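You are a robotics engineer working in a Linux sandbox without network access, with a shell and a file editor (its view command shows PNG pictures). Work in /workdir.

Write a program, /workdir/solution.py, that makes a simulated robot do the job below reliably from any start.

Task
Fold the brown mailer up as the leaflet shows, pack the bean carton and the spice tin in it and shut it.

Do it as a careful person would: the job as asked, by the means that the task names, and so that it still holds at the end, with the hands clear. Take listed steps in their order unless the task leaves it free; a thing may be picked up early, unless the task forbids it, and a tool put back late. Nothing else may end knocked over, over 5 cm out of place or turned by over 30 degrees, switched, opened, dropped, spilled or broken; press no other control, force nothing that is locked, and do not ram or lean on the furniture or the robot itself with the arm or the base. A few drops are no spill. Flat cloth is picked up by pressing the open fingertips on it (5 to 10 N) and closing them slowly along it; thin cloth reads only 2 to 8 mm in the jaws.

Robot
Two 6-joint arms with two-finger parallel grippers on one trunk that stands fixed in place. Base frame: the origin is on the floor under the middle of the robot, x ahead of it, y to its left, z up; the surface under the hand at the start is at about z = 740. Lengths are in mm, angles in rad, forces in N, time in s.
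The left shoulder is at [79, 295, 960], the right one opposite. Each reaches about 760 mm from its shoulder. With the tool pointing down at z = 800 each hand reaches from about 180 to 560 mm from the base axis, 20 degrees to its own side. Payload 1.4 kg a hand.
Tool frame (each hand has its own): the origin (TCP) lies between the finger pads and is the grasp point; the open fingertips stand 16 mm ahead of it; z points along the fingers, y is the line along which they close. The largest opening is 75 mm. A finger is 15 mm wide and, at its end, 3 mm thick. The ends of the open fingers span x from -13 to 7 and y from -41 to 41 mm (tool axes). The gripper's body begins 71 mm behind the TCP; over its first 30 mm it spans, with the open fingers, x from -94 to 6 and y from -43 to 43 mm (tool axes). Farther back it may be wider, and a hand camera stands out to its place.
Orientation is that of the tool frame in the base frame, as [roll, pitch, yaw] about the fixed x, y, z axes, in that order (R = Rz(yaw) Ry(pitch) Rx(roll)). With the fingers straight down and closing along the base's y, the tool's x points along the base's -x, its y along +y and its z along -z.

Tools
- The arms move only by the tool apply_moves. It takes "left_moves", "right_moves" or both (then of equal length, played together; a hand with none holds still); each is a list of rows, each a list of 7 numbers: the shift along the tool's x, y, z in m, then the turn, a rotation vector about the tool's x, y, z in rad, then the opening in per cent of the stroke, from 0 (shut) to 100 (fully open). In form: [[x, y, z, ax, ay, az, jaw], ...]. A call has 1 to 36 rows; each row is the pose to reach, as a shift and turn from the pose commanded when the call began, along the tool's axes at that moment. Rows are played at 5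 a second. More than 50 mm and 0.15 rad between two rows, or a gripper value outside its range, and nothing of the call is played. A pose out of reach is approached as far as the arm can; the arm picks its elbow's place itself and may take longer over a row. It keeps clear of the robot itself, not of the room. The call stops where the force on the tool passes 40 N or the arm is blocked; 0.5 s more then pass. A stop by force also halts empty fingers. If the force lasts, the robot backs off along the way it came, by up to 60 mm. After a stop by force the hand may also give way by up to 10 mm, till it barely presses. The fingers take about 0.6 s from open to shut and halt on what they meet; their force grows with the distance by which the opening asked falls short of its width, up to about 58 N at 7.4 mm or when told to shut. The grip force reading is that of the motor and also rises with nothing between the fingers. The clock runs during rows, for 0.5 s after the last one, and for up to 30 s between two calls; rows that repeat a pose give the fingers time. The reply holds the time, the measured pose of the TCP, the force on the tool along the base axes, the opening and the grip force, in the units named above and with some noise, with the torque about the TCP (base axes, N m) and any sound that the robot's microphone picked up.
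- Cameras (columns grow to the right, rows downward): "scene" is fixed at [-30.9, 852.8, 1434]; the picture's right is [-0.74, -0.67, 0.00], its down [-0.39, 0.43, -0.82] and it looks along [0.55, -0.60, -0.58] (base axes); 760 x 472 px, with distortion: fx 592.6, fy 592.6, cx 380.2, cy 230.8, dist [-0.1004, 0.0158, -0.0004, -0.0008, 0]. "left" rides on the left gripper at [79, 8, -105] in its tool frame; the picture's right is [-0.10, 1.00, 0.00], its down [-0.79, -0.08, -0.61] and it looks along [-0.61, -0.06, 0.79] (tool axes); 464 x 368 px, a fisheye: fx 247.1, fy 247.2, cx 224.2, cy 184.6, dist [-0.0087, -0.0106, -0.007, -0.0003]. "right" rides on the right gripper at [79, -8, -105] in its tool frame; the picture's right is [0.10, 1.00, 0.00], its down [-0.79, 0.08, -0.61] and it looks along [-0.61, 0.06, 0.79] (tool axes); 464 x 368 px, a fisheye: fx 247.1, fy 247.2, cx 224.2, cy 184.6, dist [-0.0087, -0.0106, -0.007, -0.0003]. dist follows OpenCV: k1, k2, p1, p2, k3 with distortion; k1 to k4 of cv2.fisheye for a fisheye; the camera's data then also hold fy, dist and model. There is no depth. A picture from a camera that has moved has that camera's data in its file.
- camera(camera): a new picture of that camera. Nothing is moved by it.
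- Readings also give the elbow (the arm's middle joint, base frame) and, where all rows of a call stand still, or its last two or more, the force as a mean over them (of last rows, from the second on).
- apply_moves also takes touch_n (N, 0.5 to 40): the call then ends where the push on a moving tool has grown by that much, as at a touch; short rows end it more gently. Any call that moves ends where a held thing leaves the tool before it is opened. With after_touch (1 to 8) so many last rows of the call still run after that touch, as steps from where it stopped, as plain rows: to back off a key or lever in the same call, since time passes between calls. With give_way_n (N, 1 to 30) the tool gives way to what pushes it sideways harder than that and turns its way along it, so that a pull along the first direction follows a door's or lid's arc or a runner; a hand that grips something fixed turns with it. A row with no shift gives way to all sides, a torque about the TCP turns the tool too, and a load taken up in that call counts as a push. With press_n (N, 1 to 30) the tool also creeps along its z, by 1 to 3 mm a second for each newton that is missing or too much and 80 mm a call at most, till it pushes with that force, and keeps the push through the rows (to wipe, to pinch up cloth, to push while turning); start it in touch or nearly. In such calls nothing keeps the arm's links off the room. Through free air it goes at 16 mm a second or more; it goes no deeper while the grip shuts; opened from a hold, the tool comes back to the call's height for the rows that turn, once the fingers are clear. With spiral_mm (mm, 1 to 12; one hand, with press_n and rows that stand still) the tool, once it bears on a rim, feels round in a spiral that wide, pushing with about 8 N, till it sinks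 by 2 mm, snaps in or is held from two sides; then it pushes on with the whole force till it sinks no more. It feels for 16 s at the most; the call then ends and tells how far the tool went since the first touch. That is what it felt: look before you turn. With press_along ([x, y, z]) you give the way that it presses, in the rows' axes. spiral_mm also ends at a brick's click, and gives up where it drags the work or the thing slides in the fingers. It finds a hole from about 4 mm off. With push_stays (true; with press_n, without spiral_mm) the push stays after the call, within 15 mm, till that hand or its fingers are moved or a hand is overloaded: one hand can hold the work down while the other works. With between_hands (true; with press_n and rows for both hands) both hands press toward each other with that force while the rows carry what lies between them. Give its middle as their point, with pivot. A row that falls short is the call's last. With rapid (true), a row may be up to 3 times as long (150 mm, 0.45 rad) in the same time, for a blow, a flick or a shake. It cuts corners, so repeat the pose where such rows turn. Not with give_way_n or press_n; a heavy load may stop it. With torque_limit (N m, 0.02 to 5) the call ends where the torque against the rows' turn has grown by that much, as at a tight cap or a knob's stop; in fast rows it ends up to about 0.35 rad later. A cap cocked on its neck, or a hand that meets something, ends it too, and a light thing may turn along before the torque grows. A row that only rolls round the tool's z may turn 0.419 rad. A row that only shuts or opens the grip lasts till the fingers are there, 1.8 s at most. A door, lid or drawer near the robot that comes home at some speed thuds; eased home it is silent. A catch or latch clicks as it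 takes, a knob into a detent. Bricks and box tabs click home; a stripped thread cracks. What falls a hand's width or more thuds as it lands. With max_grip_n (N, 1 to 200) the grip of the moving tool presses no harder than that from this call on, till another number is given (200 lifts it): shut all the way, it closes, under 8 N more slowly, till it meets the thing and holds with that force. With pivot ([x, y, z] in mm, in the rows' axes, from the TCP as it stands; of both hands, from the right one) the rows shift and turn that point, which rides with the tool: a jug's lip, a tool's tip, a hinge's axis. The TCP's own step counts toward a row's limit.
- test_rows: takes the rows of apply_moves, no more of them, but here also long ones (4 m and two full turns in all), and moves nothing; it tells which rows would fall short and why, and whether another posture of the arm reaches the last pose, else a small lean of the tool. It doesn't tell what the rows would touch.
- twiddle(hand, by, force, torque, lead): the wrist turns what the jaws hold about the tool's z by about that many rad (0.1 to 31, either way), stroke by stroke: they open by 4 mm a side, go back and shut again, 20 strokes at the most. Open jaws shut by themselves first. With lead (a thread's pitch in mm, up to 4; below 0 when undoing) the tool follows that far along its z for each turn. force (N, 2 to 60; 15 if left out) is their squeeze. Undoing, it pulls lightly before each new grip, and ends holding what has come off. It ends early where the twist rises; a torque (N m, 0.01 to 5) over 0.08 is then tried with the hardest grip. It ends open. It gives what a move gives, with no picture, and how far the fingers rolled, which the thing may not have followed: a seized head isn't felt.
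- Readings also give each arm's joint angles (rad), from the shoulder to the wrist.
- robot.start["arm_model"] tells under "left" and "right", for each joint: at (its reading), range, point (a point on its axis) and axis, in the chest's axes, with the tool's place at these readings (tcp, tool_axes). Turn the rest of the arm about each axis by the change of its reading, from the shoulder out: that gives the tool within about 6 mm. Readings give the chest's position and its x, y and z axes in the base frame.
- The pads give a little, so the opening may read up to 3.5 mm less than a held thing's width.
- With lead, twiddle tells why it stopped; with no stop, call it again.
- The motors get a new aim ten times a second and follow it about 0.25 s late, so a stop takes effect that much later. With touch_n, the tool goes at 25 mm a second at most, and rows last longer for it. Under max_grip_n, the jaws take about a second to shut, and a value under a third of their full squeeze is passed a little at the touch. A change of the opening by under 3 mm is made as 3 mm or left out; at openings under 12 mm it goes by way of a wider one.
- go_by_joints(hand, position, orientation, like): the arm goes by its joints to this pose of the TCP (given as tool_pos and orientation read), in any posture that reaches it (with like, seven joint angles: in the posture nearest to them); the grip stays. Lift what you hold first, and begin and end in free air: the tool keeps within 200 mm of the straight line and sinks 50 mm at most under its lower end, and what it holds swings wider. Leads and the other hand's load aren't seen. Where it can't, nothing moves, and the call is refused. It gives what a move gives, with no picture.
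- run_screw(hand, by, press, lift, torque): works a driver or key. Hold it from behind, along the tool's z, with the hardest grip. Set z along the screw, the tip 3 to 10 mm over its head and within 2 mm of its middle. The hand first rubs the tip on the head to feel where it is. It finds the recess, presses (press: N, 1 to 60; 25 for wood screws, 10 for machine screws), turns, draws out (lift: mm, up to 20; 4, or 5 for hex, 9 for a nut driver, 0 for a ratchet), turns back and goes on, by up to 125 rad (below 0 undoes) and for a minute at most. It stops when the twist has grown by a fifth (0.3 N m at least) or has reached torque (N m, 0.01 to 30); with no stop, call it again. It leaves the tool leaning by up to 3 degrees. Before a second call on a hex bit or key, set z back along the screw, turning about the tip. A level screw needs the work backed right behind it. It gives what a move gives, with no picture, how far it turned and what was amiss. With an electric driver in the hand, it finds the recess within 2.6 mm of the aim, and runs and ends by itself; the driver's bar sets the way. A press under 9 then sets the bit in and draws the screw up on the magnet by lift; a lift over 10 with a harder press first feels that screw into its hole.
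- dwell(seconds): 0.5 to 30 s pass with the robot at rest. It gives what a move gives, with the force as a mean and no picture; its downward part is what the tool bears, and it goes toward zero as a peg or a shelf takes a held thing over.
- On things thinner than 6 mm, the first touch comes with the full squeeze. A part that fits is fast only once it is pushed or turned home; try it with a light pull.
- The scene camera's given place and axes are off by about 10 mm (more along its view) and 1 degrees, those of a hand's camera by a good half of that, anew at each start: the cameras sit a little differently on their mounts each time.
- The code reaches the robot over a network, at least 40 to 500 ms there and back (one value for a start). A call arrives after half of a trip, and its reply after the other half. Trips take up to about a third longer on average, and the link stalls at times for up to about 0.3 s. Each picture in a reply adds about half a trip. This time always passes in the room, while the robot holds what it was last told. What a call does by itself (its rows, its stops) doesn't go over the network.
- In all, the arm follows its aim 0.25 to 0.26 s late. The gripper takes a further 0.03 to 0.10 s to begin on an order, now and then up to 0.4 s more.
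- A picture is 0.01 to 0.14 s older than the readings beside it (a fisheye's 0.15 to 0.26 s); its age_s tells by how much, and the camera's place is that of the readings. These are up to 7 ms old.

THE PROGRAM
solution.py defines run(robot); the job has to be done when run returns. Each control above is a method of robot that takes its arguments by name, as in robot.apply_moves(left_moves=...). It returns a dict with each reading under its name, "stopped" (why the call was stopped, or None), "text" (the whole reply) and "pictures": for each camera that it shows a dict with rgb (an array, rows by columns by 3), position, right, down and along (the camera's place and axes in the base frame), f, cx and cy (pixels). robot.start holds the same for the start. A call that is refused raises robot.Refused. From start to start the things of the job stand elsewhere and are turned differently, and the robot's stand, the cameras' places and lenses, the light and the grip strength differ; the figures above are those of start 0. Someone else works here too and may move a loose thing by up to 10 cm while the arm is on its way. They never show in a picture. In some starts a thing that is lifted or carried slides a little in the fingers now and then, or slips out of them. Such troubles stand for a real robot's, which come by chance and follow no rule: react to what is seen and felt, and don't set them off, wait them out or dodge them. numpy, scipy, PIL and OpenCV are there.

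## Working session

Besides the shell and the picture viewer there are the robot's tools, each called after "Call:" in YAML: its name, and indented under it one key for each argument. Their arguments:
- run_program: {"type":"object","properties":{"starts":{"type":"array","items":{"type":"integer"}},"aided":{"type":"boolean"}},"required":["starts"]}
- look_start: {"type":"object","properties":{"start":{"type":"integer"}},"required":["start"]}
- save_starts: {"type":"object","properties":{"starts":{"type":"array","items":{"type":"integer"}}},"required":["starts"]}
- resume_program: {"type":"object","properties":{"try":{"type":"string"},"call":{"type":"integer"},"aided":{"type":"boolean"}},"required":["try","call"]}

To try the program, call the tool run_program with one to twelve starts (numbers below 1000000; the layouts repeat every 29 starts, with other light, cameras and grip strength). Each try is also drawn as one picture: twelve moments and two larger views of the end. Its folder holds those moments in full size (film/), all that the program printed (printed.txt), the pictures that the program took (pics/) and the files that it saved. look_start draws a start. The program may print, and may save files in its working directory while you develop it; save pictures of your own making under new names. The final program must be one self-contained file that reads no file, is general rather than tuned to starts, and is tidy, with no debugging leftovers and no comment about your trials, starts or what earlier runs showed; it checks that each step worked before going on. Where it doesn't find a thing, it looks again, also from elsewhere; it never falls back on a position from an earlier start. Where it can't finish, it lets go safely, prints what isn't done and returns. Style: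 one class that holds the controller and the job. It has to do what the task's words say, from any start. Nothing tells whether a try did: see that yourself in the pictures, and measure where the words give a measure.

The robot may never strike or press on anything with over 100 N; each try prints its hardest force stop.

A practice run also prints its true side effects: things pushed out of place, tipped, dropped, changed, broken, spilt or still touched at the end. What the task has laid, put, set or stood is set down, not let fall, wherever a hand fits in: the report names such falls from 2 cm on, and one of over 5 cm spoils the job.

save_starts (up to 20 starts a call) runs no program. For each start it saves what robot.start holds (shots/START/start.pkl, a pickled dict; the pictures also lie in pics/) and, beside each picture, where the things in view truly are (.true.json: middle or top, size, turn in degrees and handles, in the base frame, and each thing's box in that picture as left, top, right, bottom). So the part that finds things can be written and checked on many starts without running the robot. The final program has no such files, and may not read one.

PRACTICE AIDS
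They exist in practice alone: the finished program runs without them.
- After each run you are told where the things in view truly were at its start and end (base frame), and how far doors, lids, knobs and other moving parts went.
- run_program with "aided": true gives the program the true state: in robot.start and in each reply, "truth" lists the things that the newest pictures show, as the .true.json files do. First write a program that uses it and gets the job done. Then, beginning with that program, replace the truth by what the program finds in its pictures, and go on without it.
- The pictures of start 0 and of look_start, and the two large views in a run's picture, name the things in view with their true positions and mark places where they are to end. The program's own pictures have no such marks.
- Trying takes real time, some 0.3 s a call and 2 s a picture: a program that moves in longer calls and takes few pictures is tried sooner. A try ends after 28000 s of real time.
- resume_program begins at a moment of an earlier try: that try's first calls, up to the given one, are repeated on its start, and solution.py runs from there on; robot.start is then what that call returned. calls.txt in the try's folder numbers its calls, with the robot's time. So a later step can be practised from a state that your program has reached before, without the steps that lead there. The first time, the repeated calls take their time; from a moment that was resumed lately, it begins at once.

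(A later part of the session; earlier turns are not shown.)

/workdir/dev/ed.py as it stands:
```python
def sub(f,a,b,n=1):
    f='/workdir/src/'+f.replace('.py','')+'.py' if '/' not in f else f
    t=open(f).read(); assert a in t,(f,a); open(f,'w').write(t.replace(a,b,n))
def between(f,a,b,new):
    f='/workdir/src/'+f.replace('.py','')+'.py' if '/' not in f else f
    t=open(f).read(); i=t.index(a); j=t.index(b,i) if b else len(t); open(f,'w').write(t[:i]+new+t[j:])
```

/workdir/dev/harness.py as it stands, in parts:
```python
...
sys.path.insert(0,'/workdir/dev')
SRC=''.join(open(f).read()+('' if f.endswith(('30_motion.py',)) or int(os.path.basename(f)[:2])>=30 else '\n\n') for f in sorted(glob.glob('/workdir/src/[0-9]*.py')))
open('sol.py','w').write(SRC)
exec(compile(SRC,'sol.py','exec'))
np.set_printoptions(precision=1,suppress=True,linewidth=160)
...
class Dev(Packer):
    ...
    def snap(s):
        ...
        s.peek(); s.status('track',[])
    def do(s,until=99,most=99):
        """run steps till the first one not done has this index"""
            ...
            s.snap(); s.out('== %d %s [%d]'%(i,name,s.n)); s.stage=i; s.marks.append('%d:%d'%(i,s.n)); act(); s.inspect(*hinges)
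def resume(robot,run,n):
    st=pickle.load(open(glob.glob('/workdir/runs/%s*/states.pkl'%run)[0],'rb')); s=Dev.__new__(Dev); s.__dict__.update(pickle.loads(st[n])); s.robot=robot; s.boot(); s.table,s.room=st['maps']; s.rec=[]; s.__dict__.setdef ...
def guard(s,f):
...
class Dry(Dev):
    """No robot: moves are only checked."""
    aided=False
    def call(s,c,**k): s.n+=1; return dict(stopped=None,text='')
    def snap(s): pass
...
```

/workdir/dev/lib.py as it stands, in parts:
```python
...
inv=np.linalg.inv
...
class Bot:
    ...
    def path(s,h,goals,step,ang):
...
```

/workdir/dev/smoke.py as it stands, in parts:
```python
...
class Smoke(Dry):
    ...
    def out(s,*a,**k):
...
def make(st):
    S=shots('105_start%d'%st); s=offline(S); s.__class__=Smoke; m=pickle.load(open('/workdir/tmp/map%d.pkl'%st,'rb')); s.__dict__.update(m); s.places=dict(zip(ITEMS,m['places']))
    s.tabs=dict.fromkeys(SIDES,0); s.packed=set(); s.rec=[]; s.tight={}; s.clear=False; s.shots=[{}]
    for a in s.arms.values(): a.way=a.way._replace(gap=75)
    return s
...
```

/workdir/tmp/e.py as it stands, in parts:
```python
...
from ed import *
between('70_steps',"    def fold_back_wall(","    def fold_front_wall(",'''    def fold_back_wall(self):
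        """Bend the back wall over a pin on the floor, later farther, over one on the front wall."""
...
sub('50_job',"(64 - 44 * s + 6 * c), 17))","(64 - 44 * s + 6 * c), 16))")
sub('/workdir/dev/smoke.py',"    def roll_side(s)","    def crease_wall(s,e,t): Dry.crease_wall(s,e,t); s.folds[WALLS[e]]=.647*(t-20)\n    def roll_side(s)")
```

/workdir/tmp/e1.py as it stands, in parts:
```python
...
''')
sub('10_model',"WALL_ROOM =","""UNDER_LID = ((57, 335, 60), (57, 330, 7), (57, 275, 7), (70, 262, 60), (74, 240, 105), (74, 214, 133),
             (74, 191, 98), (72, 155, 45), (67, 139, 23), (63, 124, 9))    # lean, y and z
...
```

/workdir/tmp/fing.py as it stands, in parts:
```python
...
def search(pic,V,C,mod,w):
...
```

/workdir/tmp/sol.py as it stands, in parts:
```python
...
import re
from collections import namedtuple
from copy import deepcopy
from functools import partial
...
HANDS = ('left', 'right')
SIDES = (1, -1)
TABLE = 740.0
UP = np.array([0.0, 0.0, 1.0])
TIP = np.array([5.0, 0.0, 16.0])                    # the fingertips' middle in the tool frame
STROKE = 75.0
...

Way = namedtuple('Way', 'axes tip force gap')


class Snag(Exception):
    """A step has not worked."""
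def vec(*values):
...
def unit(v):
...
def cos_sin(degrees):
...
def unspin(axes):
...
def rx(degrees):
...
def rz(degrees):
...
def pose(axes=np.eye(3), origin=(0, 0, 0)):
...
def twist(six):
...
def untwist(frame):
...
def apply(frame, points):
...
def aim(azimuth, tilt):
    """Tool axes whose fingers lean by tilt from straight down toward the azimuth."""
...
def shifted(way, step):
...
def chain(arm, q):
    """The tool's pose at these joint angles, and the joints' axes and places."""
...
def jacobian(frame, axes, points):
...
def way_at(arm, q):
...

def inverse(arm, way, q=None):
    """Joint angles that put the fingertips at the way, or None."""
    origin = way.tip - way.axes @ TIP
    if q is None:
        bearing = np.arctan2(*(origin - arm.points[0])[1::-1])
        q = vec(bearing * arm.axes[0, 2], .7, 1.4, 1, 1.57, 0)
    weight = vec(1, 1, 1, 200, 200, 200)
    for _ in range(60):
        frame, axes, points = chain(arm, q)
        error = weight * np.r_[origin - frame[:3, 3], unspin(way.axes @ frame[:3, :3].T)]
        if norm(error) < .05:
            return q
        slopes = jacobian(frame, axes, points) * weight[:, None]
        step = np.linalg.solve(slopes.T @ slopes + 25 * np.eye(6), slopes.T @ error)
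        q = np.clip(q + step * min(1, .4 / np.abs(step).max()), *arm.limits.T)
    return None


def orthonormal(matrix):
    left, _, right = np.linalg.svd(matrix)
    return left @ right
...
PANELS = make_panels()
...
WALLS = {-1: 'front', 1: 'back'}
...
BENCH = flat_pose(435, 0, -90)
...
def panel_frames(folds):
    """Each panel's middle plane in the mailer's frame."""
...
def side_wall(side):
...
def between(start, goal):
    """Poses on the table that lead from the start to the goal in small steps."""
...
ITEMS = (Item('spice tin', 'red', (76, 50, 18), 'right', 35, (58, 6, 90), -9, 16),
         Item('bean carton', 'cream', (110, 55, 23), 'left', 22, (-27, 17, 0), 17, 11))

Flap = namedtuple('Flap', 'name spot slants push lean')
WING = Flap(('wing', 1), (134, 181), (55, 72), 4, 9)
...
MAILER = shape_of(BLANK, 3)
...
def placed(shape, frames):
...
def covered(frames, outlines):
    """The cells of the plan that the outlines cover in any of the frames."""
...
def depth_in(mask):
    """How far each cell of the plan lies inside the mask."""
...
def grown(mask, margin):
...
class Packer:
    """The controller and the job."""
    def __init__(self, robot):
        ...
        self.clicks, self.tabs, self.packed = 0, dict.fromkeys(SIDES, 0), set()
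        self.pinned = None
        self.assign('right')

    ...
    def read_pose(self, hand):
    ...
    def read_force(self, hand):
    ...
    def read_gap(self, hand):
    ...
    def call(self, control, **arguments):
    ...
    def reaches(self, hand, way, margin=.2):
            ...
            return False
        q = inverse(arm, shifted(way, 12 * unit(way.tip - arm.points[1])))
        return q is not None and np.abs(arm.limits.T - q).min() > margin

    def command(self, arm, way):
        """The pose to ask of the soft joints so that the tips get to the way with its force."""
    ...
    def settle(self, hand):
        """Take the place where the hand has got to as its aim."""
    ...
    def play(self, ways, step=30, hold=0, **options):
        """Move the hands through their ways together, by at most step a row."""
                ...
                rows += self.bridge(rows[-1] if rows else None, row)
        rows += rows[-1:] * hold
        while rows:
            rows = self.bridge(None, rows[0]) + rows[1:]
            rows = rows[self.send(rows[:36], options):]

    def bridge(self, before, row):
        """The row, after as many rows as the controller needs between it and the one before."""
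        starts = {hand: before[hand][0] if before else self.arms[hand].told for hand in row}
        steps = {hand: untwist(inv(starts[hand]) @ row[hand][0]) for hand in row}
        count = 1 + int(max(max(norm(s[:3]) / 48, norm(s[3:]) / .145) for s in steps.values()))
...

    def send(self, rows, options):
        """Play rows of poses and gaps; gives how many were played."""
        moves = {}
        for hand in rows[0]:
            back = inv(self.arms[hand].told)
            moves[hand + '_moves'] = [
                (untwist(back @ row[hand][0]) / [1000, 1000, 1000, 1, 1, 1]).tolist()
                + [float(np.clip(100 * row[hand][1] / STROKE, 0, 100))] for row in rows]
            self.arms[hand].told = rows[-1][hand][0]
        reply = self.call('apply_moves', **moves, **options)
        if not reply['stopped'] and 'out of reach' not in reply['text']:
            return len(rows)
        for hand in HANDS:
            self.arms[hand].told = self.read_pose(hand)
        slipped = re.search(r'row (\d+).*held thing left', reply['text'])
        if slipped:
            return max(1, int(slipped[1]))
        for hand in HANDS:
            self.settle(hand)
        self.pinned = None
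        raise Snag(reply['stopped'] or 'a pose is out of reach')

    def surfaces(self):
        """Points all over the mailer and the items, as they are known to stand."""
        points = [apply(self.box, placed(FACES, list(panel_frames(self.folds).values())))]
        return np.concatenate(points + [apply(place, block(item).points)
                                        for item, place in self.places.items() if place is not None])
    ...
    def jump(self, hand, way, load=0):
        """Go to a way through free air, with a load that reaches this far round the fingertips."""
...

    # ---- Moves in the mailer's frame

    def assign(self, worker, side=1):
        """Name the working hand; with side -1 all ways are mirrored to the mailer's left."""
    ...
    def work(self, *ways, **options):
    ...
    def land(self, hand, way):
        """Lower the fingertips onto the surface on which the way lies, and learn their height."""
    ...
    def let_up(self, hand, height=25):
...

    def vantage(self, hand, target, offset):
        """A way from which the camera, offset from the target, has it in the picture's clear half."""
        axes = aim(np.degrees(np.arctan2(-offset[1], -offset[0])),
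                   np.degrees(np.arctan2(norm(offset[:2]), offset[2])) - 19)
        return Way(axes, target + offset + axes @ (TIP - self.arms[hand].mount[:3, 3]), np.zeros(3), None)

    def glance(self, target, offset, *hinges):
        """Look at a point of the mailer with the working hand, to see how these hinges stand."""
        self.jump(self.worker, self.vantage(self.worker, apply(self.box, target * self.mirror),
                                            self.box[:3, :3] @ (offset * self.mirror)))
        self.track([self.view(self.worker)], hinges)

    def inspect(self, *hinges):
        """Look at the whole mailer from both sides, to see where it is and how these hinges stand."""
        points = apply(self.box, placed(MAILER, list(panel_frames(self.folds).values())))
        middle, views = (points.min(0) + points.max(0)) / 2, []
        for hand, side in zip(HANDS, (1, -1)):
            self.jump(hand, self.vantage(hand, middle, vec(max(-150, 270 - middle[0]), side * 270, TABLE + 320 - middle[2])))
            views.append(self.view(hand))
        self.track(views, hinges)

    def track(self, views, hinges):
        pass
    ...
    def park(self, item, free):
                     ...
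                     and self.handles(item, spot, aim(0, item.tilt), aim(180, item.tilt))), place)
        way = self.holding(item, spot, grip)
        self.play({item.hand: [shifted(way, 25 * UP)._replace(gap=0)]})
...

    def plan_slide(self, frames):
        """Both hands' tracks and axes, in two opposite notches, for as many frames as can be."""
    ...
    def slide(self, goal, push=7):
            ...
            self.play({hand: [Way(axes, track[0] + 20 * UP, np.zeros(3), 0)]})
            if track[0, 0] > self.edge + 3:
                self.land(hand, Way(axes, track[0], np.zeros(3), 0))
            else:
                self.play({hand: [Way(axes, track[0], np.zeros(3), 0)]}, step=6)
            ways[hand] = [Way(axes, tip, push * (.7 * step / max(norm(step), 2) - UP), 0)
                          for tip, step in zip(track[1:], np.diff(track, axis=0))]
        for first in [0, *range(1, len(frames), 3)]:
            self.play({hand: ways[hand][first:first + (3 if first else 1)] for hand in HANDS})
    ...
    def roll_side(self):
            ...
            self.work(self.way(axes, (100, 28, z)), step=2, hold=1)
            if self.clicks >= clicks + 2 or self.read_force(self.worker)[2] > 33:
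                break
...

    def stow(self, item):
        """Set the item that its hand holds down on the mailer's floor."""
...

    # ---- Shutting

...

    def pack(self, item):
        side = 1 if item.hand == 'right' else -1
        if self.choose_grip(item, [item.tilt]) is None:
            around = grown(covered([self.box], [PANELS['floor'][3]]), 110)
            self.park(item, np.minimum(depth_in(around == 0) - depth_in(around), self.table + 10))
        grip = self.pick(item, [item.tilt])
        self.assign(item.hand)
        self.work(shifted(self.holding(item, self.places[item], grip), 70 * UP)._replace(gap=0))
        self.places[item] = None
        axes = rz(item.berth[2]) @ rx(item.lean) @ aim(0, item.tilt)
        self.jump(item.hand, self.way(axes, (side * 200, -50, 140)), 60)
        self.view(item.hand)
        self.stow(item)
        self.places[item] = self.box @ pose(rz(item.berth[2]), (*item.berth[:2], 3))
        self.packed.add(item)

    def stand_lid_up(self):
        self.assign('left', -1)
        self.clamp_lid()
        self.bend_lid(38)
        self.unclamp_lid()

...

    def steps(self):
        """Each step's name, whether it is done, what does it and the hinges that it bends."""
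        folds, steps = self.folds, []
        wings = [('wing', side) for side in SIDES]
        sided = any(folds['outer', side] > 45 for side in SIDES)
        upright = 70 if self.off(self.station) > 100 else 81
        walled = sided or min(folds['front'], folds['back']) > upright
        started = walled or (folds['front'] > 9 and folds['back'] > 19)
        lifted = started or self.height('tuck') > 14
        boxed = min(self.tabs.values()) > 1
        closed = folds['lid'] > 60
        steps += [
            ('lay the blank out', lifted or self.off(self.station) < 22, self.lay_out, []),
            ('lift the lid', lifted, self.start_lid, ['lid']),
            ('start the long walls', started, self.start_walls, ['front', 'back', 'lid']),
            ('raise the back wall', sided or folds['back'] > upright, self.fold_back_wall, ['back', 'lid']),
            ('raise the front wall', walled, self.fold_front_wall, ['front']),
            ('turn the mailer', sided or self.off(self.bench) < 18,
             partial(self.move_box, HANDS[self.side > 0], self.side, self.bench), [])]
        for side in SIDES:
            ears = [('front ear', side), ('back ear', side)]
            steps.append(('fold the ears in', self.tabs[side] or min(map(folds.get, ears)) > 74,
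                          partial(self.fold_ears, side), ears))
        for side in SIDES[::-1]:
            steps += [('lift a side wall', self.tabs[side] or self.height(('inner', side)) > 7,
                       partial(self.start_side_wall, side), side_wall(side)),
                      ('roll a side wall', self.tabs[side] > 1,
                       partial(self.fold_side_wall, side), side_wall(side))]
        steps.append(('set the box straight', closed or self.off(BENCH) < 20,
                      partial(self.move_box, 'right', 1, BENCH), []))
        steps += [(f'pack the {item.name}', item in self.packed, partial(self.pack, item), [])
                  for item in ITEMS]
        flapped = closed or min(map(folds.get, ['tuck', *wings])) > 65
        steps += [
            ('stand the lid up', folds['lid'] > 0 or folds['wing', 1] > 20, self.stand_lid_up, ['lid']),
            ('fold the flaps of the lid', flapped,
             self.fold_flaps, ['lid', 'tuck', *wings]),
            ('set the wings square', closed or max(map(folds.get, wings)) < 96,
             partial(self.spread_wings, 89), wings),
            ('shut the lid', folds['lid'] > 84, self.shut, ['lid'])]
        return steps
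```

Call:
run_program:
  starts: [13]
  aided: true

```text
start 13: the program ran to its end; ended at 10 s after 5 calls; force stops 0; side effects: none; picture: runs/125_start13/film.png
truly, at the start (base frame, mm): brown mailer middle [454.0, -59.0, 741.0], turned 146.0 degrees; bean carton middle [461.0, 280.0, 751.0], turned 44.0 degrees; brown mailer inside top [451.0, -63.0, 743.0], turned 146.0 degrees; spice tin middle [470.0, -418.0, 749.0], turned -92.0 degrees; brown mailer right inner wall middle [278.0, 58.0, 741.0], turned to 0.0 degrees (shut 90.0, open 0.0); brown mailer right wall top middle [308.0, 38.0, 741.0], turned to 0.0 degrees (shut 90.0, open 0.0); brown mailer right outer wall middle [339.0, 17.0, 741.0], turned to -0.0 degrees (shut 90.0, open 0.0); brown mailer right back ear middle [295.0, -67.0, 741.0], turned to 0.0 degrees (shut 90.0, open 0.0); brown mailer right front ear middle [400.0, 90.0, 741.0], turned to -0.0 degrees (shut 90.0, open 0.0); brown mailer right lid wing middle [250.0, -152.0, 741.0], turned to 0.0 degrees (shut 90.0, open 0.0); brown mailer tuck flap middle [298.0, -292.0, 741.0], turned to -0.0 degrees (shut 90.0, open 0.0); brown mailer back wall middle [400.0, -139.0, 741.0], turned to -0.0 degrees (shut 90.0, open 0.0); brown mailer front wall middle [507.0, 20.0, 741.0], turned to 0.0 degrees (shut 90.0, open 0.0); brown mailer lid middle [348.0, -217.0, 741.0], turned to -0.0 degrees (shut 90.0, open 0.0); brown mailer left lid wing middle [446.0, -283.0, 741.0], turned to 0.0 degrees (shut 90.0, open 0.0); brown mailer left outer wall middle [568.0, -136.0, 741.0], turned to 0.0 degrees (shut 90.0, open 0.0)
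truly, at the end (base frame, mm): brown mailer middle [454.0, -59.0, 741.0], turned 146.0 degrees; bean carton middle [461.0, 280.0, 751.0], turned 44.0 degrees; brown mailer inside top [451.0, -63.0, 743.0], turned 146.0 degrees; spice tin middle [470.0, -418.0, 749.0], turned -92.0 degrees; brown mailer right inner wall middle [278.0, 58.0, 741.0], turned to 0.0 degrees (shut 90.0, open 0.0); brown mailer right wall top middle [308.0, 38.0, 741.0], turned to 0.0 degrees (shut 90.0, open 0.0); brown mailer right outer wall middle [339.0, 17.0, 741.0], turned to -0.0 degrees (shut 90.0, open 0.0); brown mailer right back ear middle [295.0, -67.0, 741.0], turned to 0.0 degrees (shut 90.0, open 0.0); brown mailer right front ear middle [400.0, 90.0, 741.0], turned to -0.0 degrees (shut 90.0, open 0.0); brown mailer right lid wing middle [250.0, -152.0, 741.0], turned to 0.0 degrees (shut 90.0, open 0.0); brown mailer tuck flap middle [298.0, -292.0, 741.0], turned to -0.0 degrees (shut 90.0, open 0.0); brown mailer left lid wing middle [446.0, -283.0, 741.0], turned to 0.0 degrees (shut 90.0, open 0.0); brown mailer back wall middle [400.0, -139.0, 741.0], turned to -0.0 degrees (shut 90.0, open 0.0); brown mailer front wall middle [507.0, 20.0, 741.0], turned to 0.0 degrees (shut 90.0, open 0.0); brown mailer lid middle [348.0, -217.0, 741.0], turned to -0.0 degrees (shut 90.0, open 0.0); brown mailer left back ear middle [507.0, -209.0, 741.0], turned to 0.0 degrees (shut 90.0, open 0.0)
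truly, parts that move: brown mailer right inner wall turns from 90 (shut) to 0 (open) degrees: 0 at the start, 0 to 0 on the way, 0 at the end; brown mailer right wall top turns from 90 (shut) to 0 (open) degrees: 0 at the start, 0 to 0 on the way, 0 at the end; brown mailer right outer wall turns from 90 (shut) to 0 (open) degrees: -0 at the start, -0 to -0 on the way, -0 at the end; brown mailer right back ear turns from 90 (shut) to 0 (open) degrees: 0 at the start, 0 to 0 on the way, 0 at the end; brown mailer right front ear turns from 90 (shut) to 0 (open) degrees: -0 at the start, -0 to -0 on the way, -0 at the end; brown mailer right lid wing turns from 90 (shut) to 0 (open) degrees: 0 at the start, 0 to 0 on the way, 0 at the end; brown mailer tuck flap turns from 90 (shut) to 0 (open) degrees: -0 at the start, -0 to -0 on the way, -0 at the end; brown mailer back wall turns from 90 (shut) to 0 (open) degrees: -0 at the start, -0 to -0 on the way, -0 at the end
[237.4, -490.7, 1002.8] None []
[368.1, -489.6, 1001.2] None ['right hand out of reach, approached as far as the arm can: row 5 (row 5: joint 4 at its end (1 is at the shoulder); short by 21.0 mm and 0.0 rad)']
[67.6, -488.7, 1000.0] None []
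[370.6, -491.7, 1001.1] None ['right hand out of reach, approached as far as the arm can: row 11 (row 11: joint 4 at its end (1 is at the shoulder); short by 28.0 mm and 0.0 rad)']
[370.7, -491.4, 1001.1] stopped in row 1 (right hand): the force on the tool changed by as much as was asked; the commanded pose now lies on the row's line, as far along as the tool got ["stopped in row 1 (right hand): the force on the tool changed by as much as was asked; the commanded pose now lies on the row's line, as far along as the tool got"]
```

```bash
cd /workdir; python3 - <<'E'
import sys; sys.path.insert(0,'dev')
from ed import *
between('00_head',"def inverse(arm, way, q=None):",None,'''def inverse(arm, way, q=None):
    """Joint angles that put the fingertips at the way, if need be a little turned, or None."""
    origin = way.tip - way.axes @ TIP
    if q is None:
        bearing = np.arctan2(*(origin - arm.points[0])[1::-1])
        q = vec(bearing * arm.axes[0, 2], .7, 1.4, 1, 1.57, 0)
    low, high = arm.limits.T + arm.bias + [[.04], [-.04]]
    for count in range(70):
        frame, axes, points = chain(arm, q)
        weight = np.repeat([1, 200 if count < 40 else 25], 3)
        error = np.r_[way.tip - apply(frame, TIP), unspin(way.axes @ frame[:3, :3].T)]
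        if norm(weight * error) < .05:
            return q
        slopes = jacobian(frame @ pose(origin=TIP), axes, points) * weight[:, None]
        urge = slopes.T @ (weight * error)
        free = ((q > low) | (urge > 0)) & ((q < high) | (urge < 0))
        step = np.linalg.solve((slopes * free).T @ (slopes * free) + 25 * np.eye(6), urge * free)
        q = np.clip(q + step * .4 / max(.4, np.abs(step).max()), low, high)
    return q if norm(error[:3]) < 1.5 and norm(error[3:]) < .15 else None
''')
between('30_motion',"        q = inverse(arm, shifted(way, 12 * unit","    def command(",'''        way = shifted(way, 12 * unit(way.tip - arm.points[1]))
        q = inverse(arm, way)
        return (q is not None and np.abs(arm.limits.T - q).min() > margin
                and norm(way_at(arm, q).axes - way.axes) < .01)

''')
between('30_motion',"        rows += rows[-1:] * hold","    def bridge(",'''        rows += rows[-1:] * hold
        for _ in range(12):
            rows = self.bridge(None, rows[0]) + rows[1:]
            rows = rows[self.send(rows[:36], options):]
            if not rows:
                return
        raise Snag('a pose is out of reach')

''')
between('30_motion',"    def send(self, rows, options):","    def surfaces(",'''    def send(self, rows, options):
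        """Play rows of poses and gaps; gives how many were played."""
        poses = {hand: [self.arms[hand].told] + [row[hand][0] for row in rows] for hand in rows[0]}
        reply = self.call('apply_moves', **options, **{
            hand + '_moves': [[*untwist(inv(poses[hand][0]) @ row[hand][0]) / np.repeat([1000, 1], 3),
                               np.clip(100 * row[hand][1] / STROKE, 0, 100)] for row in rows]
            for hand in poses})
        if reply['stopped']:
            for hand in HANDS:
                self.arms[hand].told = self.read_pose(hand)
            slipped = re.search(r'row (\\d+).*held thing left', reply['text'])
            if not slipped:
                raise Snag(reply['stopped'])
            return max(1, int(slipped[1]))
        count, lacks = len(rows), dict.fromkeys(poses, 0)
        for hand, row, mm, rad in re.findall(SHORTFALL, reply['text']):
            count, lacks[hand] = int(row), float(mm) + 200 * float(rad)
        for hand in poses:
            before, step = poses[hand][count - 1], untwist(inv(poses[hand][count - 1]) @ poses[hand][count])
            share = 1 - lacks[hand] / (norm(step[:3]) + 200 * norm(step[3:]) + 1e-6)
            self.arms[hand].told = before @ twist(max(0, share) * step)
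        if count == len(rows) and max(lacks.values()) > 20:
            raise Snag('a pose is out of reach')
        return count

''')
sub('00_head',"\nWay = namedtuple","SHORTFALL = r'(left|right) hand out of reach.*?row (\\d+).*?short by ([\\d.]+) mm and ([\\d.]+) rad'\n\nWay = namedtuple")
sub('30_motion',"    # ---- Moves in the mailer's frame",'''    def withdraw(self):
        """Ease off, let go and draw both hands back along their fingers."""
        self.pinned = None
        for hand in (self.worker, self.helper):
            self.settle(hand)
            arm, gap = self.arms[hand], self.read_gap(hand)
            way = shifted(arm.way, arm.shift)._replace(gap=min(STROKE, gap + 20) if gap > 1.5 else 0)
            with suppress(Snag):
                self.play({hand: [way]}, hold=2, max_grip_n=200)
                self.play({hand: [shifted(way, 15 * UP - 50 * way.axes[:, 2])]})
        for hand in HANDS:
            self.settle(hand)

    # ---- Moves in the mailer's frame''')
sub('00_head',"from collections import namedtuple\n","from collections import Counter, namedtuple\nfrom contextlib import suppress\n")
sub('30_motion',"        self.pinned = None\n        self.assign('right')","        self.pinned, self.tries = None, Counter()\n        self.assign('right')")
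# slide: ease off
between('50_job',"            if track[0, 0] > self.edge + 3:","        for first in",'''            if track[0, 0] > self.edge + 3:
                self.land(hand, Way(axes, track[0], np.zeros(3), 0))
            self.play({hand: [Way(axes, track[0] + UP, np.zeros(3), 0)]}, step=6)
            ways[hand] = [Way(axes, tip, push * (.7 * step / max(norm(step), 2) - UP), 0)
                          for tip, step in zip(track[1:], np.diff(track, axis=0))]
            ways[hand][0] = ways[hand][0]._replace(force=-2 * UP)
''')
between('40_look',"    def vantage(","    def track(",'''    def vantage(self, hand, target, offset):
        """A way from which the camera, offset from the target, has it in the picture's clear half."""
        axes = aim(np.degrees(np.arctan2(-offset[1], -offset[0])),
                   np.degrees(np.arctan2(norm(offset[:2]), offset[2])) - 16)
        return Way(axes, target + offset + axes @ (TIP - self.arms[hand].mount[:3, 3]), np.zeros(3), STROKE)

    def inspect(self, *hinges):
        """Look at the whole mailer from both sides, to see where it is and how these hinges stand."""
        points = apply(self.box, placed(MAILER, list(panel_frames(self.folds).values())))
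        middle, views = (points.min(0) + points.max(0)) / 2, []
        for hand, side in zip(HANDS, SIDES):
            self.stand_by(HANDS[side > 0])
            for x, y, z in ((-170, 90, 360), (-100, 260, 375)):
                offset = vec(max(x, 250 - middle[0]), side * y, TABLE + z - middle[2])
                self.jump(hand, self.vantage(hand, middle, offset))
                self.play({hand: [shifted(self.arms[hand].way, self.arms[hand].shift)]}, hold=1)
                views.append(self.view(hand))
        self.track(views, hinges)

''')
between('70_steps',"    def pack(self, item):","    def stand_lid_up(",'''    def pack(self, item):
        if self.choose_grip(item, [item.tilt]) is None:
            around = grown(covered([self.box], [PANELS['floor'][3]]), 110)
            self.park(item, np.minimum(depth_in(around == 0) - depth_in(around), self.table + 10))
        self.stand_by(HANDS[item.hand == 'left'])
        grip = self.pick(item, [item.tilt])
        origin, self.places[item] = self.places[item], None
        try:
            self.play({item.hand: [shifted(self.holding(item, origin, grip), 70 * UP)._replace(gap=0)]})
            self.stow(item)
        except Snag:
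            if self.holds(item):
                self.settle(item.hand)
                self.let_up(item.hand, 60)
                self.jump(item.hand, shifted(self.holding(item, origin, grip), 70 * UP)._replace(gap=0), 60)
                self.set_down(item, origin, grip)
            raise
        self.places[item] = self.box @ pose(rz(item.berth[2]), (*item.berth[:2], 3))
        self.packed.add(item)

''')
between('45_plan',"        way = self.holding(item, spot, grip)","    def plan_slide(",'''        self.set_down(item, spot, grip)

''')
between('60_close',"    def stow(self, item):","    # ---- Shutting",'''    def make_sure(self, item):
        if not self.holds(item):
            self.places[item] = None
            raise Snag(f'the {item.name} has slipped from the fingers')

    def set_down(self, item, spot, grip):
        way = self.holding(item, spot, grip)
        self.play({item.hand: [shifted(way, 25 * UP)._replace(gap=0)]})
        self.make_sure(item)
        self.play({item.hand: [shifted(way, 4 * UP)._replace(gap=0)]}, step=6, hold=1)
        self.play({item.hand: [shifted(way, 4 * UP)]}, hold=3, max_grip_n=200)
        self.play({item.hand: [shifted(way, 70 * UP)]})
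        self.places[item] = spot

    def stow(self, item):
        """Set the item that its hand holds down on the mailer's floor."""
        self.assign(item.hand)
        x, y, yaw = item.berth
        axes = rz(yaw) @ rx(item.lean) @ aim(0, item.tilt)
        low = 6 + item.size[1] / 2 * cos_sin(abs(item.lean))[1]
        self.jump(item.hand, self.way(axes, (np.sign(x) * 200, -30, 130)), 60)
        self.make_sure(item)
        self.view(item.hand)
        above = [self.way(axes, tip) for tip in
                 (vec(.8 * x, -36, 125), vec(.85 * x, -12, 90), vec(.95 * x, y - 10, 40))]
        self.work(*above, self.way(axes, (x, y, low + 5)), step=15)
        self.make_sure(item)
        self.work(self.way(axes, (x, y, 10)), step=4, hold=1)
        self.work(self.way(axes, (x, y, 10), gap=item.size[1] + 8), hold=3, max_grip_n=200)
        self.work(*above[::-1], step=15)

''')
sub('50_job',"            if self.clicks >= clicks + 2 or self.read_force(self.worker)[2] > 33:","            if self.read_force(self.worker)[2] > (20 if self.clicks >= clicks + 2 else 33):")
between('70_steps',"    def steps(self):",None,'''    def steps(self):
        """The steps, each with whether it is done, what does it and the hinges that it bends."""
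        folds = self.folds
        wings = [('wing', side) for side in SIDES]
        sided = any(folds['outer', side] > 45 for side in SIDES)
        upright = {wall: sided or folds[wall] > (
            68 if self.off(self.station) > 100 else 84 - 4 * self.tries[f'raise the {wall} wall'])
            for wall in WALLS.values()}
        started = all(upright.values()) or (folds['front'] > 9 and folds['back'] > 19) or folds['back'] > 60
        lifted = started or self.height('tuck') > 14
        closed = folds['lid'] > 60
        steps = [
            Step('lay the blank out', lifted or self.off(self.station) < 22, self.lay_out, []),
            Step('lift the lid', lifted, self.start_lid, ['lid']),
            Step('start the long walls', started, self.start_walls, ['front', 'back', 'lid']),
            Step('raise the back wall', upright['back'], self.fold_back_wall, ['back', 'lid']),
            Step('raise the front wall', upright['front'], self.fold_front_wall, ['front']),
            Step('turn the mailer', sided or self.off(self.bench) < 18,
                 partial(self.move_box, HANDS[self.side > 0], self.side, self.bench), [])]
        for side in SIDES:
            ears = [('front ear', side), ('back ear', side)]
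            steps.append(Step(f'fold the {HANDS[side > 0]} ears in',
                              self.tabs[side] or min(map(folds.get, ears)) > 68,
                              partial(self.fold_ears, side), ears))
        for side in SIDES[::-1]:
            steps += [Step(f'lift the {HANDS[side > 0]} wall',
                           self.tabs[side] or self.height(('inner', side)) > 7,
                           partial(self.start_side_wall, side), side_wall(side)),
                      Step(f'roll the {HANDS[side > 0]} wall in', self.tabs[side] > 1,
                           partial(self.fold_side_wall, side), side_wall(side))]
        steps.append(Step('set the box straight', closed or self.off(BENCH) < 20,
                          partial(self.move_box, 'right', 1, BENCH), []))
        steps += [Step(f'pack the {item.name}', item in self.packed, partial(self.pack, item), [])
                  for item in ITEMS]
        return steps + [
            Step('stand the lid up', folds['lid'] > 0 or folds['wing', 1] > 20, self.stand_lid_up, ['lid']),
            Step('fold the flaps of the lid', closed or min(map(folds.get, ['tuck', *wings])) > 65,
                 self.fold_flaps, ['lid', 'tuck', *wings]),
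            Step('set the wings square', closed or max(map(folds.get, wings)) < 96,
                 partial(self.spread_wings, 89), wings),
            Step('shut the lid', folds['lid'] > 84, self.shut, ['lid'])]

    def attempt(self, act, *arguments):
        """Try something; if it goes wrong, say so and get the hands free."""
        try:
            act(*arguments)
        except (Snag, self.robot.Refused) as snag:
            print(f'Trouble: {snag}')
            self.withdraw()
            return False
        return True

    def advance(self, step):
        """Do the step, and look at what has come of it."""
        self.tries[step.name] += 1
        self.attempt(step.act)
        return any(self.attempt(self.inspect, *step.hinges) for _ in range(3))

    def undone(self):
        return [step for step in self.steps() if not step.done]

    def run(self):
        if not any(self.attempt(self.survey) for _ in range(2)):
            print('Nothing is done: the blank has not been found.')
            return
        while self.undone():
            step = self.undone()[0]
            if self.tries[step.name] >= TRIES or not self.advance(step):
                print('Not done: ' + ', '.join(step.name for step in self.undone()) + '.')
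                break
        for hand in HANDS:
            self.attempt(self.stand_by, hand)


def run(robot):
    Packer(robot).run()
''')
sub('10_model',"Flap = namedtuple","Step = namedtuple('Step', 'name done act hinges')\nTRIES = 5\n\nFlap = namedtuple")
between('/workdir/dev/harness.py',"    def do(s,until=99,most=99):","def resume(",'''    def attempt(s,act,*a):
        def wrapped(*a):
            try: act(*a)
            except Snag as e:
                import traceback; s.out('SNAG',str(e)[:90],*['%s:%d'%(x.name,x.lineno) for x in traceback.extract_tb(e.__traceback__)[1:] if x.name not in('play','work','help','send','jump')]); raise
        return Packer.attempt(s,wrapped,*a)
    def do(s,until=99,most=99,tries=3):
        """run steps till the first one not done has this index"""
        s.marks=[]
        for _ in range(most):
            todo=[(i,x) for i,x in enumerate(s.steps()) if not x.done]
            if not todo or todo[0][0]>=until: break
            i,st=todo[0]
            if s.tries[st.name]>=(5 if i in(0,12) else tries): raise Snag('again and again: '+st.name)
            s.snap(); s.out('== %d %s [%d]'%(i,st.name,s.n)); s.stage=i; s.marks.append('%d:%d'%(i,s.n))
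            if not s.advance(st): raise Snag('no inspection')
''')
sub('/workdir/dev/harness.py',"s.__dict__.setdefault('packed',set()); return s","s.__dict__.setdefault('packed',set()); s.__dict__.setdefault('tries',Counter()); return s")
sub('/workdir/dev/harness.py',"    aided=False\n","    aided=False; robot=SimpleNamespace(Refused=KeyboardInterrupt)\n    def attempt(s,act,*a): act(*a); return True\n")
sub('/workdir/dev/smoke.py',"s.packed=set();","s.packed=set(); s.tries=Counter();")
sub('/workdir/dev/harness.py',"exec(compile(SRC,'sol.py','exec'))","exec(compile(SRC,'sol.py','exec')); del run")
E
cd tmp; time python3 ../dev/smoke.py 15 7 4 34 1 42 2>&1 | cut -c1-400
```

```text
inspect:1011 jump: tight left [332. -97. 988.]
15 0 SNAG a pose is out of reach [('advance', 1696), ('<genexpr>', 1696), ('attempt', 129), ('inspect', 1011), ('jump', 22)]
15 calls 51 jump time 1 
inspect:1011 jump: tight left [ 328.  283. 1025.]
inspect:1011 jump: tight right [333.  98. 983.]
7 0 SNAG a pose is out of reach [('advance', 1696), ('<genexpr>', 1696), ('attempt', 129), ('inspect', 1011), ('jump', 22)]
7 calls 54 jump time 0 inspect:1011 J4 2; inspect:1012 J4 2; stand_by:952 J4 3;
inspect:1011 jump: tight left [ 314. -176.  996.]
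4 0 SNAG a pose is out of reach [('advance', 1696), ('<genexpr>', 1696), ('attempt', 129), ('inspect', 1011), ('jump', 22)]
4 calls 31 jump time 0 
inspect:1011 jump: tight left [ 335. -149.  994.]
34 0 SNAG a pose is out of reach [('advance', 1696), ('<genexpr>', 1696), ('attempt', 129), ('inspect', 1011), ('jump', 22)]
34 calls 34 jump time 1 
inspect:1011 jump: tight right [321.  15. 995.]
inspect:1011 jump: tight right [322.  15. 996.]
1 calls 628 jump time 29 inspect:1011 J4 3; inspect:1012 J4 3; pin:886 trunk 146; carry:1220 J4 3; fold_ear:1242 trunk 165; fold_ear:1243 trunk 165; fold_ear:1244 trunk 171;
inspect:1011 jump: tight left [329. -95. 993.]
42 0 SNAG a pose is out of reach [('advance', 1696), ('<genexpr>', 1696), ('attempt', 129), ('inspect', 1011), ('jump', 22)]
42 calls 44 jump time 0 
real	1m4.597s
user	1m1.017s
sys	0m0.192s
```

```bash
cd /workdir; ls src dev tmp | head -120; wc -l src/*; cat src/40_look*
```

```text
dev:
__pycache__
bot2.py
bot3.py
box.py
cal.py
coll.py
data.py
ed.py
env.py
harness.py
lib.py
mont.py
ops.py
smoke.py
spheres.npy
vis.py

src:
00_head.py
10_model.py
20_sight.py
30_motion.py
40_look.py
45_plan.py
50_job.py
60_close.py
70_steps.py

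tmp:
S.npy
a.png
b.png
bias0.npy
bias20.npy
body.pkl
c.png
c1.py
c2.py
c3.py
c4.py
cal.pkl
cal1.pkl
cal1.py
cal15.pkl
cal16.pkl
cal17.pkl
cal2.py
cal21.pkl
cal24.pkl
cal26.pkl
cal27.pkl
cal3.py
cal34.pkl
cal4.pkl
cal4.py
cal42.pkl
cal7.pkl
collB.pkl
d.py
e.py
e1.py
fing.py
g.py
job.py
job_back.py
job_front.py
k.py
k10.py
k2.py
k3.py
k4.py
k5.py
k6.py
k7.py
k8.py
k9.py
lay.py
low.py
m.png
map1.pkl
map15.pkl
map16.pkl
map17.pkl
map21.pkl
map24.pkl
map26.pkl
map27.pkl
map34.pkl
map4.pkl
map42.pkl
map7.pkl
o.py
o1.txt
o2.txt
obs1.pkl
obs15.pkl
obs16.pkl
obs17.pkl
obs21.pkl
obs24.pkl
obs26.pkl
obs27.pkl
obs34.pkl
obs4.pkl
obs42.pkl
obs7.pkl
obst.py
ortho.py
reach.py
roll1.py
sol.py
sp.py
st.py
t.py
top.py
v.py
v1.py
v10.py
v11.py
  185 src/00_head.py
  118 src/10_model.py
  294 src/20_sight.py
  293 src/30_motion.py
  127 src/40_look.py
   74 src/45_plan.py
  185 src/50_job.py
  210 src/60_close.py
  223 src/70_steps.py
 1709 total

    # ---- Looking

    def view(self, hand):
        """A picture from the hand at rest."""
        self.call('dwell', seconds=.5)
        return self.develop(SimpleNamespace(hand=hand, rgb=self.picture(hand)['rgb'],
                                            q=self.read_joints(hand), gap=self.read_gap(hand)))

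    def develop(self, view):
        """Give the view its camera's pose and its colours, as far as the hand is known."""
        arm = self.arms[view.hand]
        view.lens, view.camera = arm.lens, camera_at(arm, view.q)
        view.hidden = hand_mask(view.rgb.shape[:2], arm.lens, arm.mount, view.gap)
        view.tones = tones(view.rgb) - arm.grey[:, None, None]
        return view

    def calibrate(self, views):
        """Learn from views of the flat blank where it lies and where the hands truly are."""
        def arms_with(change):
            return {hand: corrected(self.arms[hand], own)
                    for hand, own in zip(HANDS, np.split(change[3:], 2))}

        def arrange(change):
            arms, blank = arms_with(change), nudged(box, *change[:3]) @ pose(origin=1.5 * UP)
            return ([(arm.lens, [inv(arm.mount)]) for arm in arms.values()]
                    + [(arms[view.hand].lens, [inv(camera_at(arms[view.hand], view.q)) @ blank])
                       for view in views])

        sights = []
        for hand, arm in self.arms.items():
            own = [view for view in views if view.hand == hand]
            sights.append(finger_sight(own))
            change, _ = fit_edges(sights[-1:], lambda change: [(arm.lens, [inv(twist(change) @ arm.mount)])],
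                                  MOUNT_SPREAD, (28, 14, 7, 3))
            arm.mount = twist(change) @ arm.mount
            arm.grey = arm.grey + table_tone([self.develop(view) for view in own])
        views = [self.develop(view) for view in views]
        box, _ = search_plan(plan_evidence(views, 'brown'), BLANK)
        sights += [(likeness(view, 'brown'), MAILER) for view in views]
        change, agreed = fit_edges(sights, arrange, np.r_[30, 30, 6, ARM_SPREAD, ARM_SPREAD],
                                   (36, 24, 16, 10, 6, 3, 3))
        self.box, self.arms = nudged(box, *change[:3]), arms_with(change)
        return agreed

    def look_around(self, hand, spots):
        """Views from spots that are given for the left hand."""
        side, views = 1 if hand == 'left' else -1, []
        for x, y, z, azimuth, tilt in spots:
            self.jump(hand, Way(aim(side * azimuth, tilt), vec(x, side * y, z), np.zeros(3), None))
            views.append(self.view(hand))
        self.stand_by(hand)
        return views

    def stand_by(self, hand):
        self.jump(hand, Way(aim(0, 0), vec(310, 330 if hand == 'left' else -330, 940), np.zeros(3), None))

    def survey(self):
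        """Find the blank, the table's free top and the items."""
        self.stand_by('right')
        for _ in range(3):
            arms = deepcopy(self.arms)
            views = [view for hand in HANDS for view in self.look_around(hand, SURVEY)]
            if self.calibrate(views) > .6:
                break
            for hand in HANDS:
                self.arms[hand] = arms[hand]
                self.arms[hand].told = self.read_pose(hand)
        else:
            raise Snag('the blank is not to be seen')
        for hand in HANDS:
            self.settle(hand)
        self.map_table([self.develop(view) for view in views])
        self.choose_places()

    def map_table(self, views):
        """Find the items, and chart how far the table's edges and the furniture are."""
        table, self.edge = bare_table(views, covered([self.box], BLANK))
        ahead = PLAN[..., 0] - self.edge
        self.table = depth_in(grown(table, 60) & (ahead > 0))
        for item in ITEMS:
            self.places[item] = self.locate(item, views)
            if self.places[item] is not None:
                table = table | grown(covered([self.places[item]], [footprint(item)]), 45)
        holes = cv2.connectedComponents(np.uint8(table == 0))[1]
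        table = table | (np.bincount(holes.ravel())[holes] < 1200)
        self.table = depth_in(table & (ahead > 0))
        self.room = depth_in(table | (ahead < 70)) - depth_in((table == 0) & (ahead >= 70))

    def locate(self, item, views):
        """Where the item lies on the table in these views, or None."""
        evidence = plan_evidence(views, item.colour, item.size[2] / 2)
        place, score = search_plan(np.where(self.table > 0, evidence, -1), [footprint(item)])
        change, agreed = fit_edges(
            [(likeness(view, item.colour), block(item)) for view in views],
            lambda change: [(view.lens, [inv(view.camera) @ nudged(place, *change)]) for view in views],
            vec(10, 10, 10), (12, 8, 4, 3))
        self.last = score, agreed
        return nudged(place, *change) if score > .25 and agreed > .3 else None

    def vantage(self, hand, target, offset):
        """A way from which the camera, offset from the target, has it in the picture's clear half."""
        axes = aim(np.degrees(np.arctan2(-offset[1], -offset[0])),
                   np.degrees(np.arctan2(norm(offset[:2]), offset[2])) - 16)
        return Way(axes, target + offset + axes @ (TIP - self.arms[hand].mount[:3, 3]), np.zeros(3), STROKE)

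    def inspect(self, *hinges):
        """Look at the whole mailer from both sides, to see where it is and how these hinges stand."""
        points = apply(self.box, placed(MAILER, list(panel_frames(self.folds).values())))
        middle, views = (points.min(0) + points.max(0)) / 2, []
        for hand, side in zip(HANDS, SIDES):
            self.stand_by(HANDS[side > 0])
            for x, y, z in ((-170, 90, 360), (-100, 260, 375)):
                offset = vec(max(x, 250 - middle[0]), side * y, TABLE + z - middle[2])
                self.jump(hand, self.vantage(hand, middle, offset))
                self.play({hand: [shifted(self.arms[hand].way, self.arms[hand].shift)]}, hold=1)
                views.append(self.view(hand))
        self.track(views, hinges)

    def track(self, views, hinges):
        pass

    def height(self, name):
        """How high the far edge of a panel stands above the table."""
        outline = solid(PANELS[name][3])
        far = outline[norm(np.cross(outline - PANELS[name][1], PANELS[name][2]), axis=1).argmax()]
        return apply(panel_frames(self.folds)[name], far)[2] - 1.5
```

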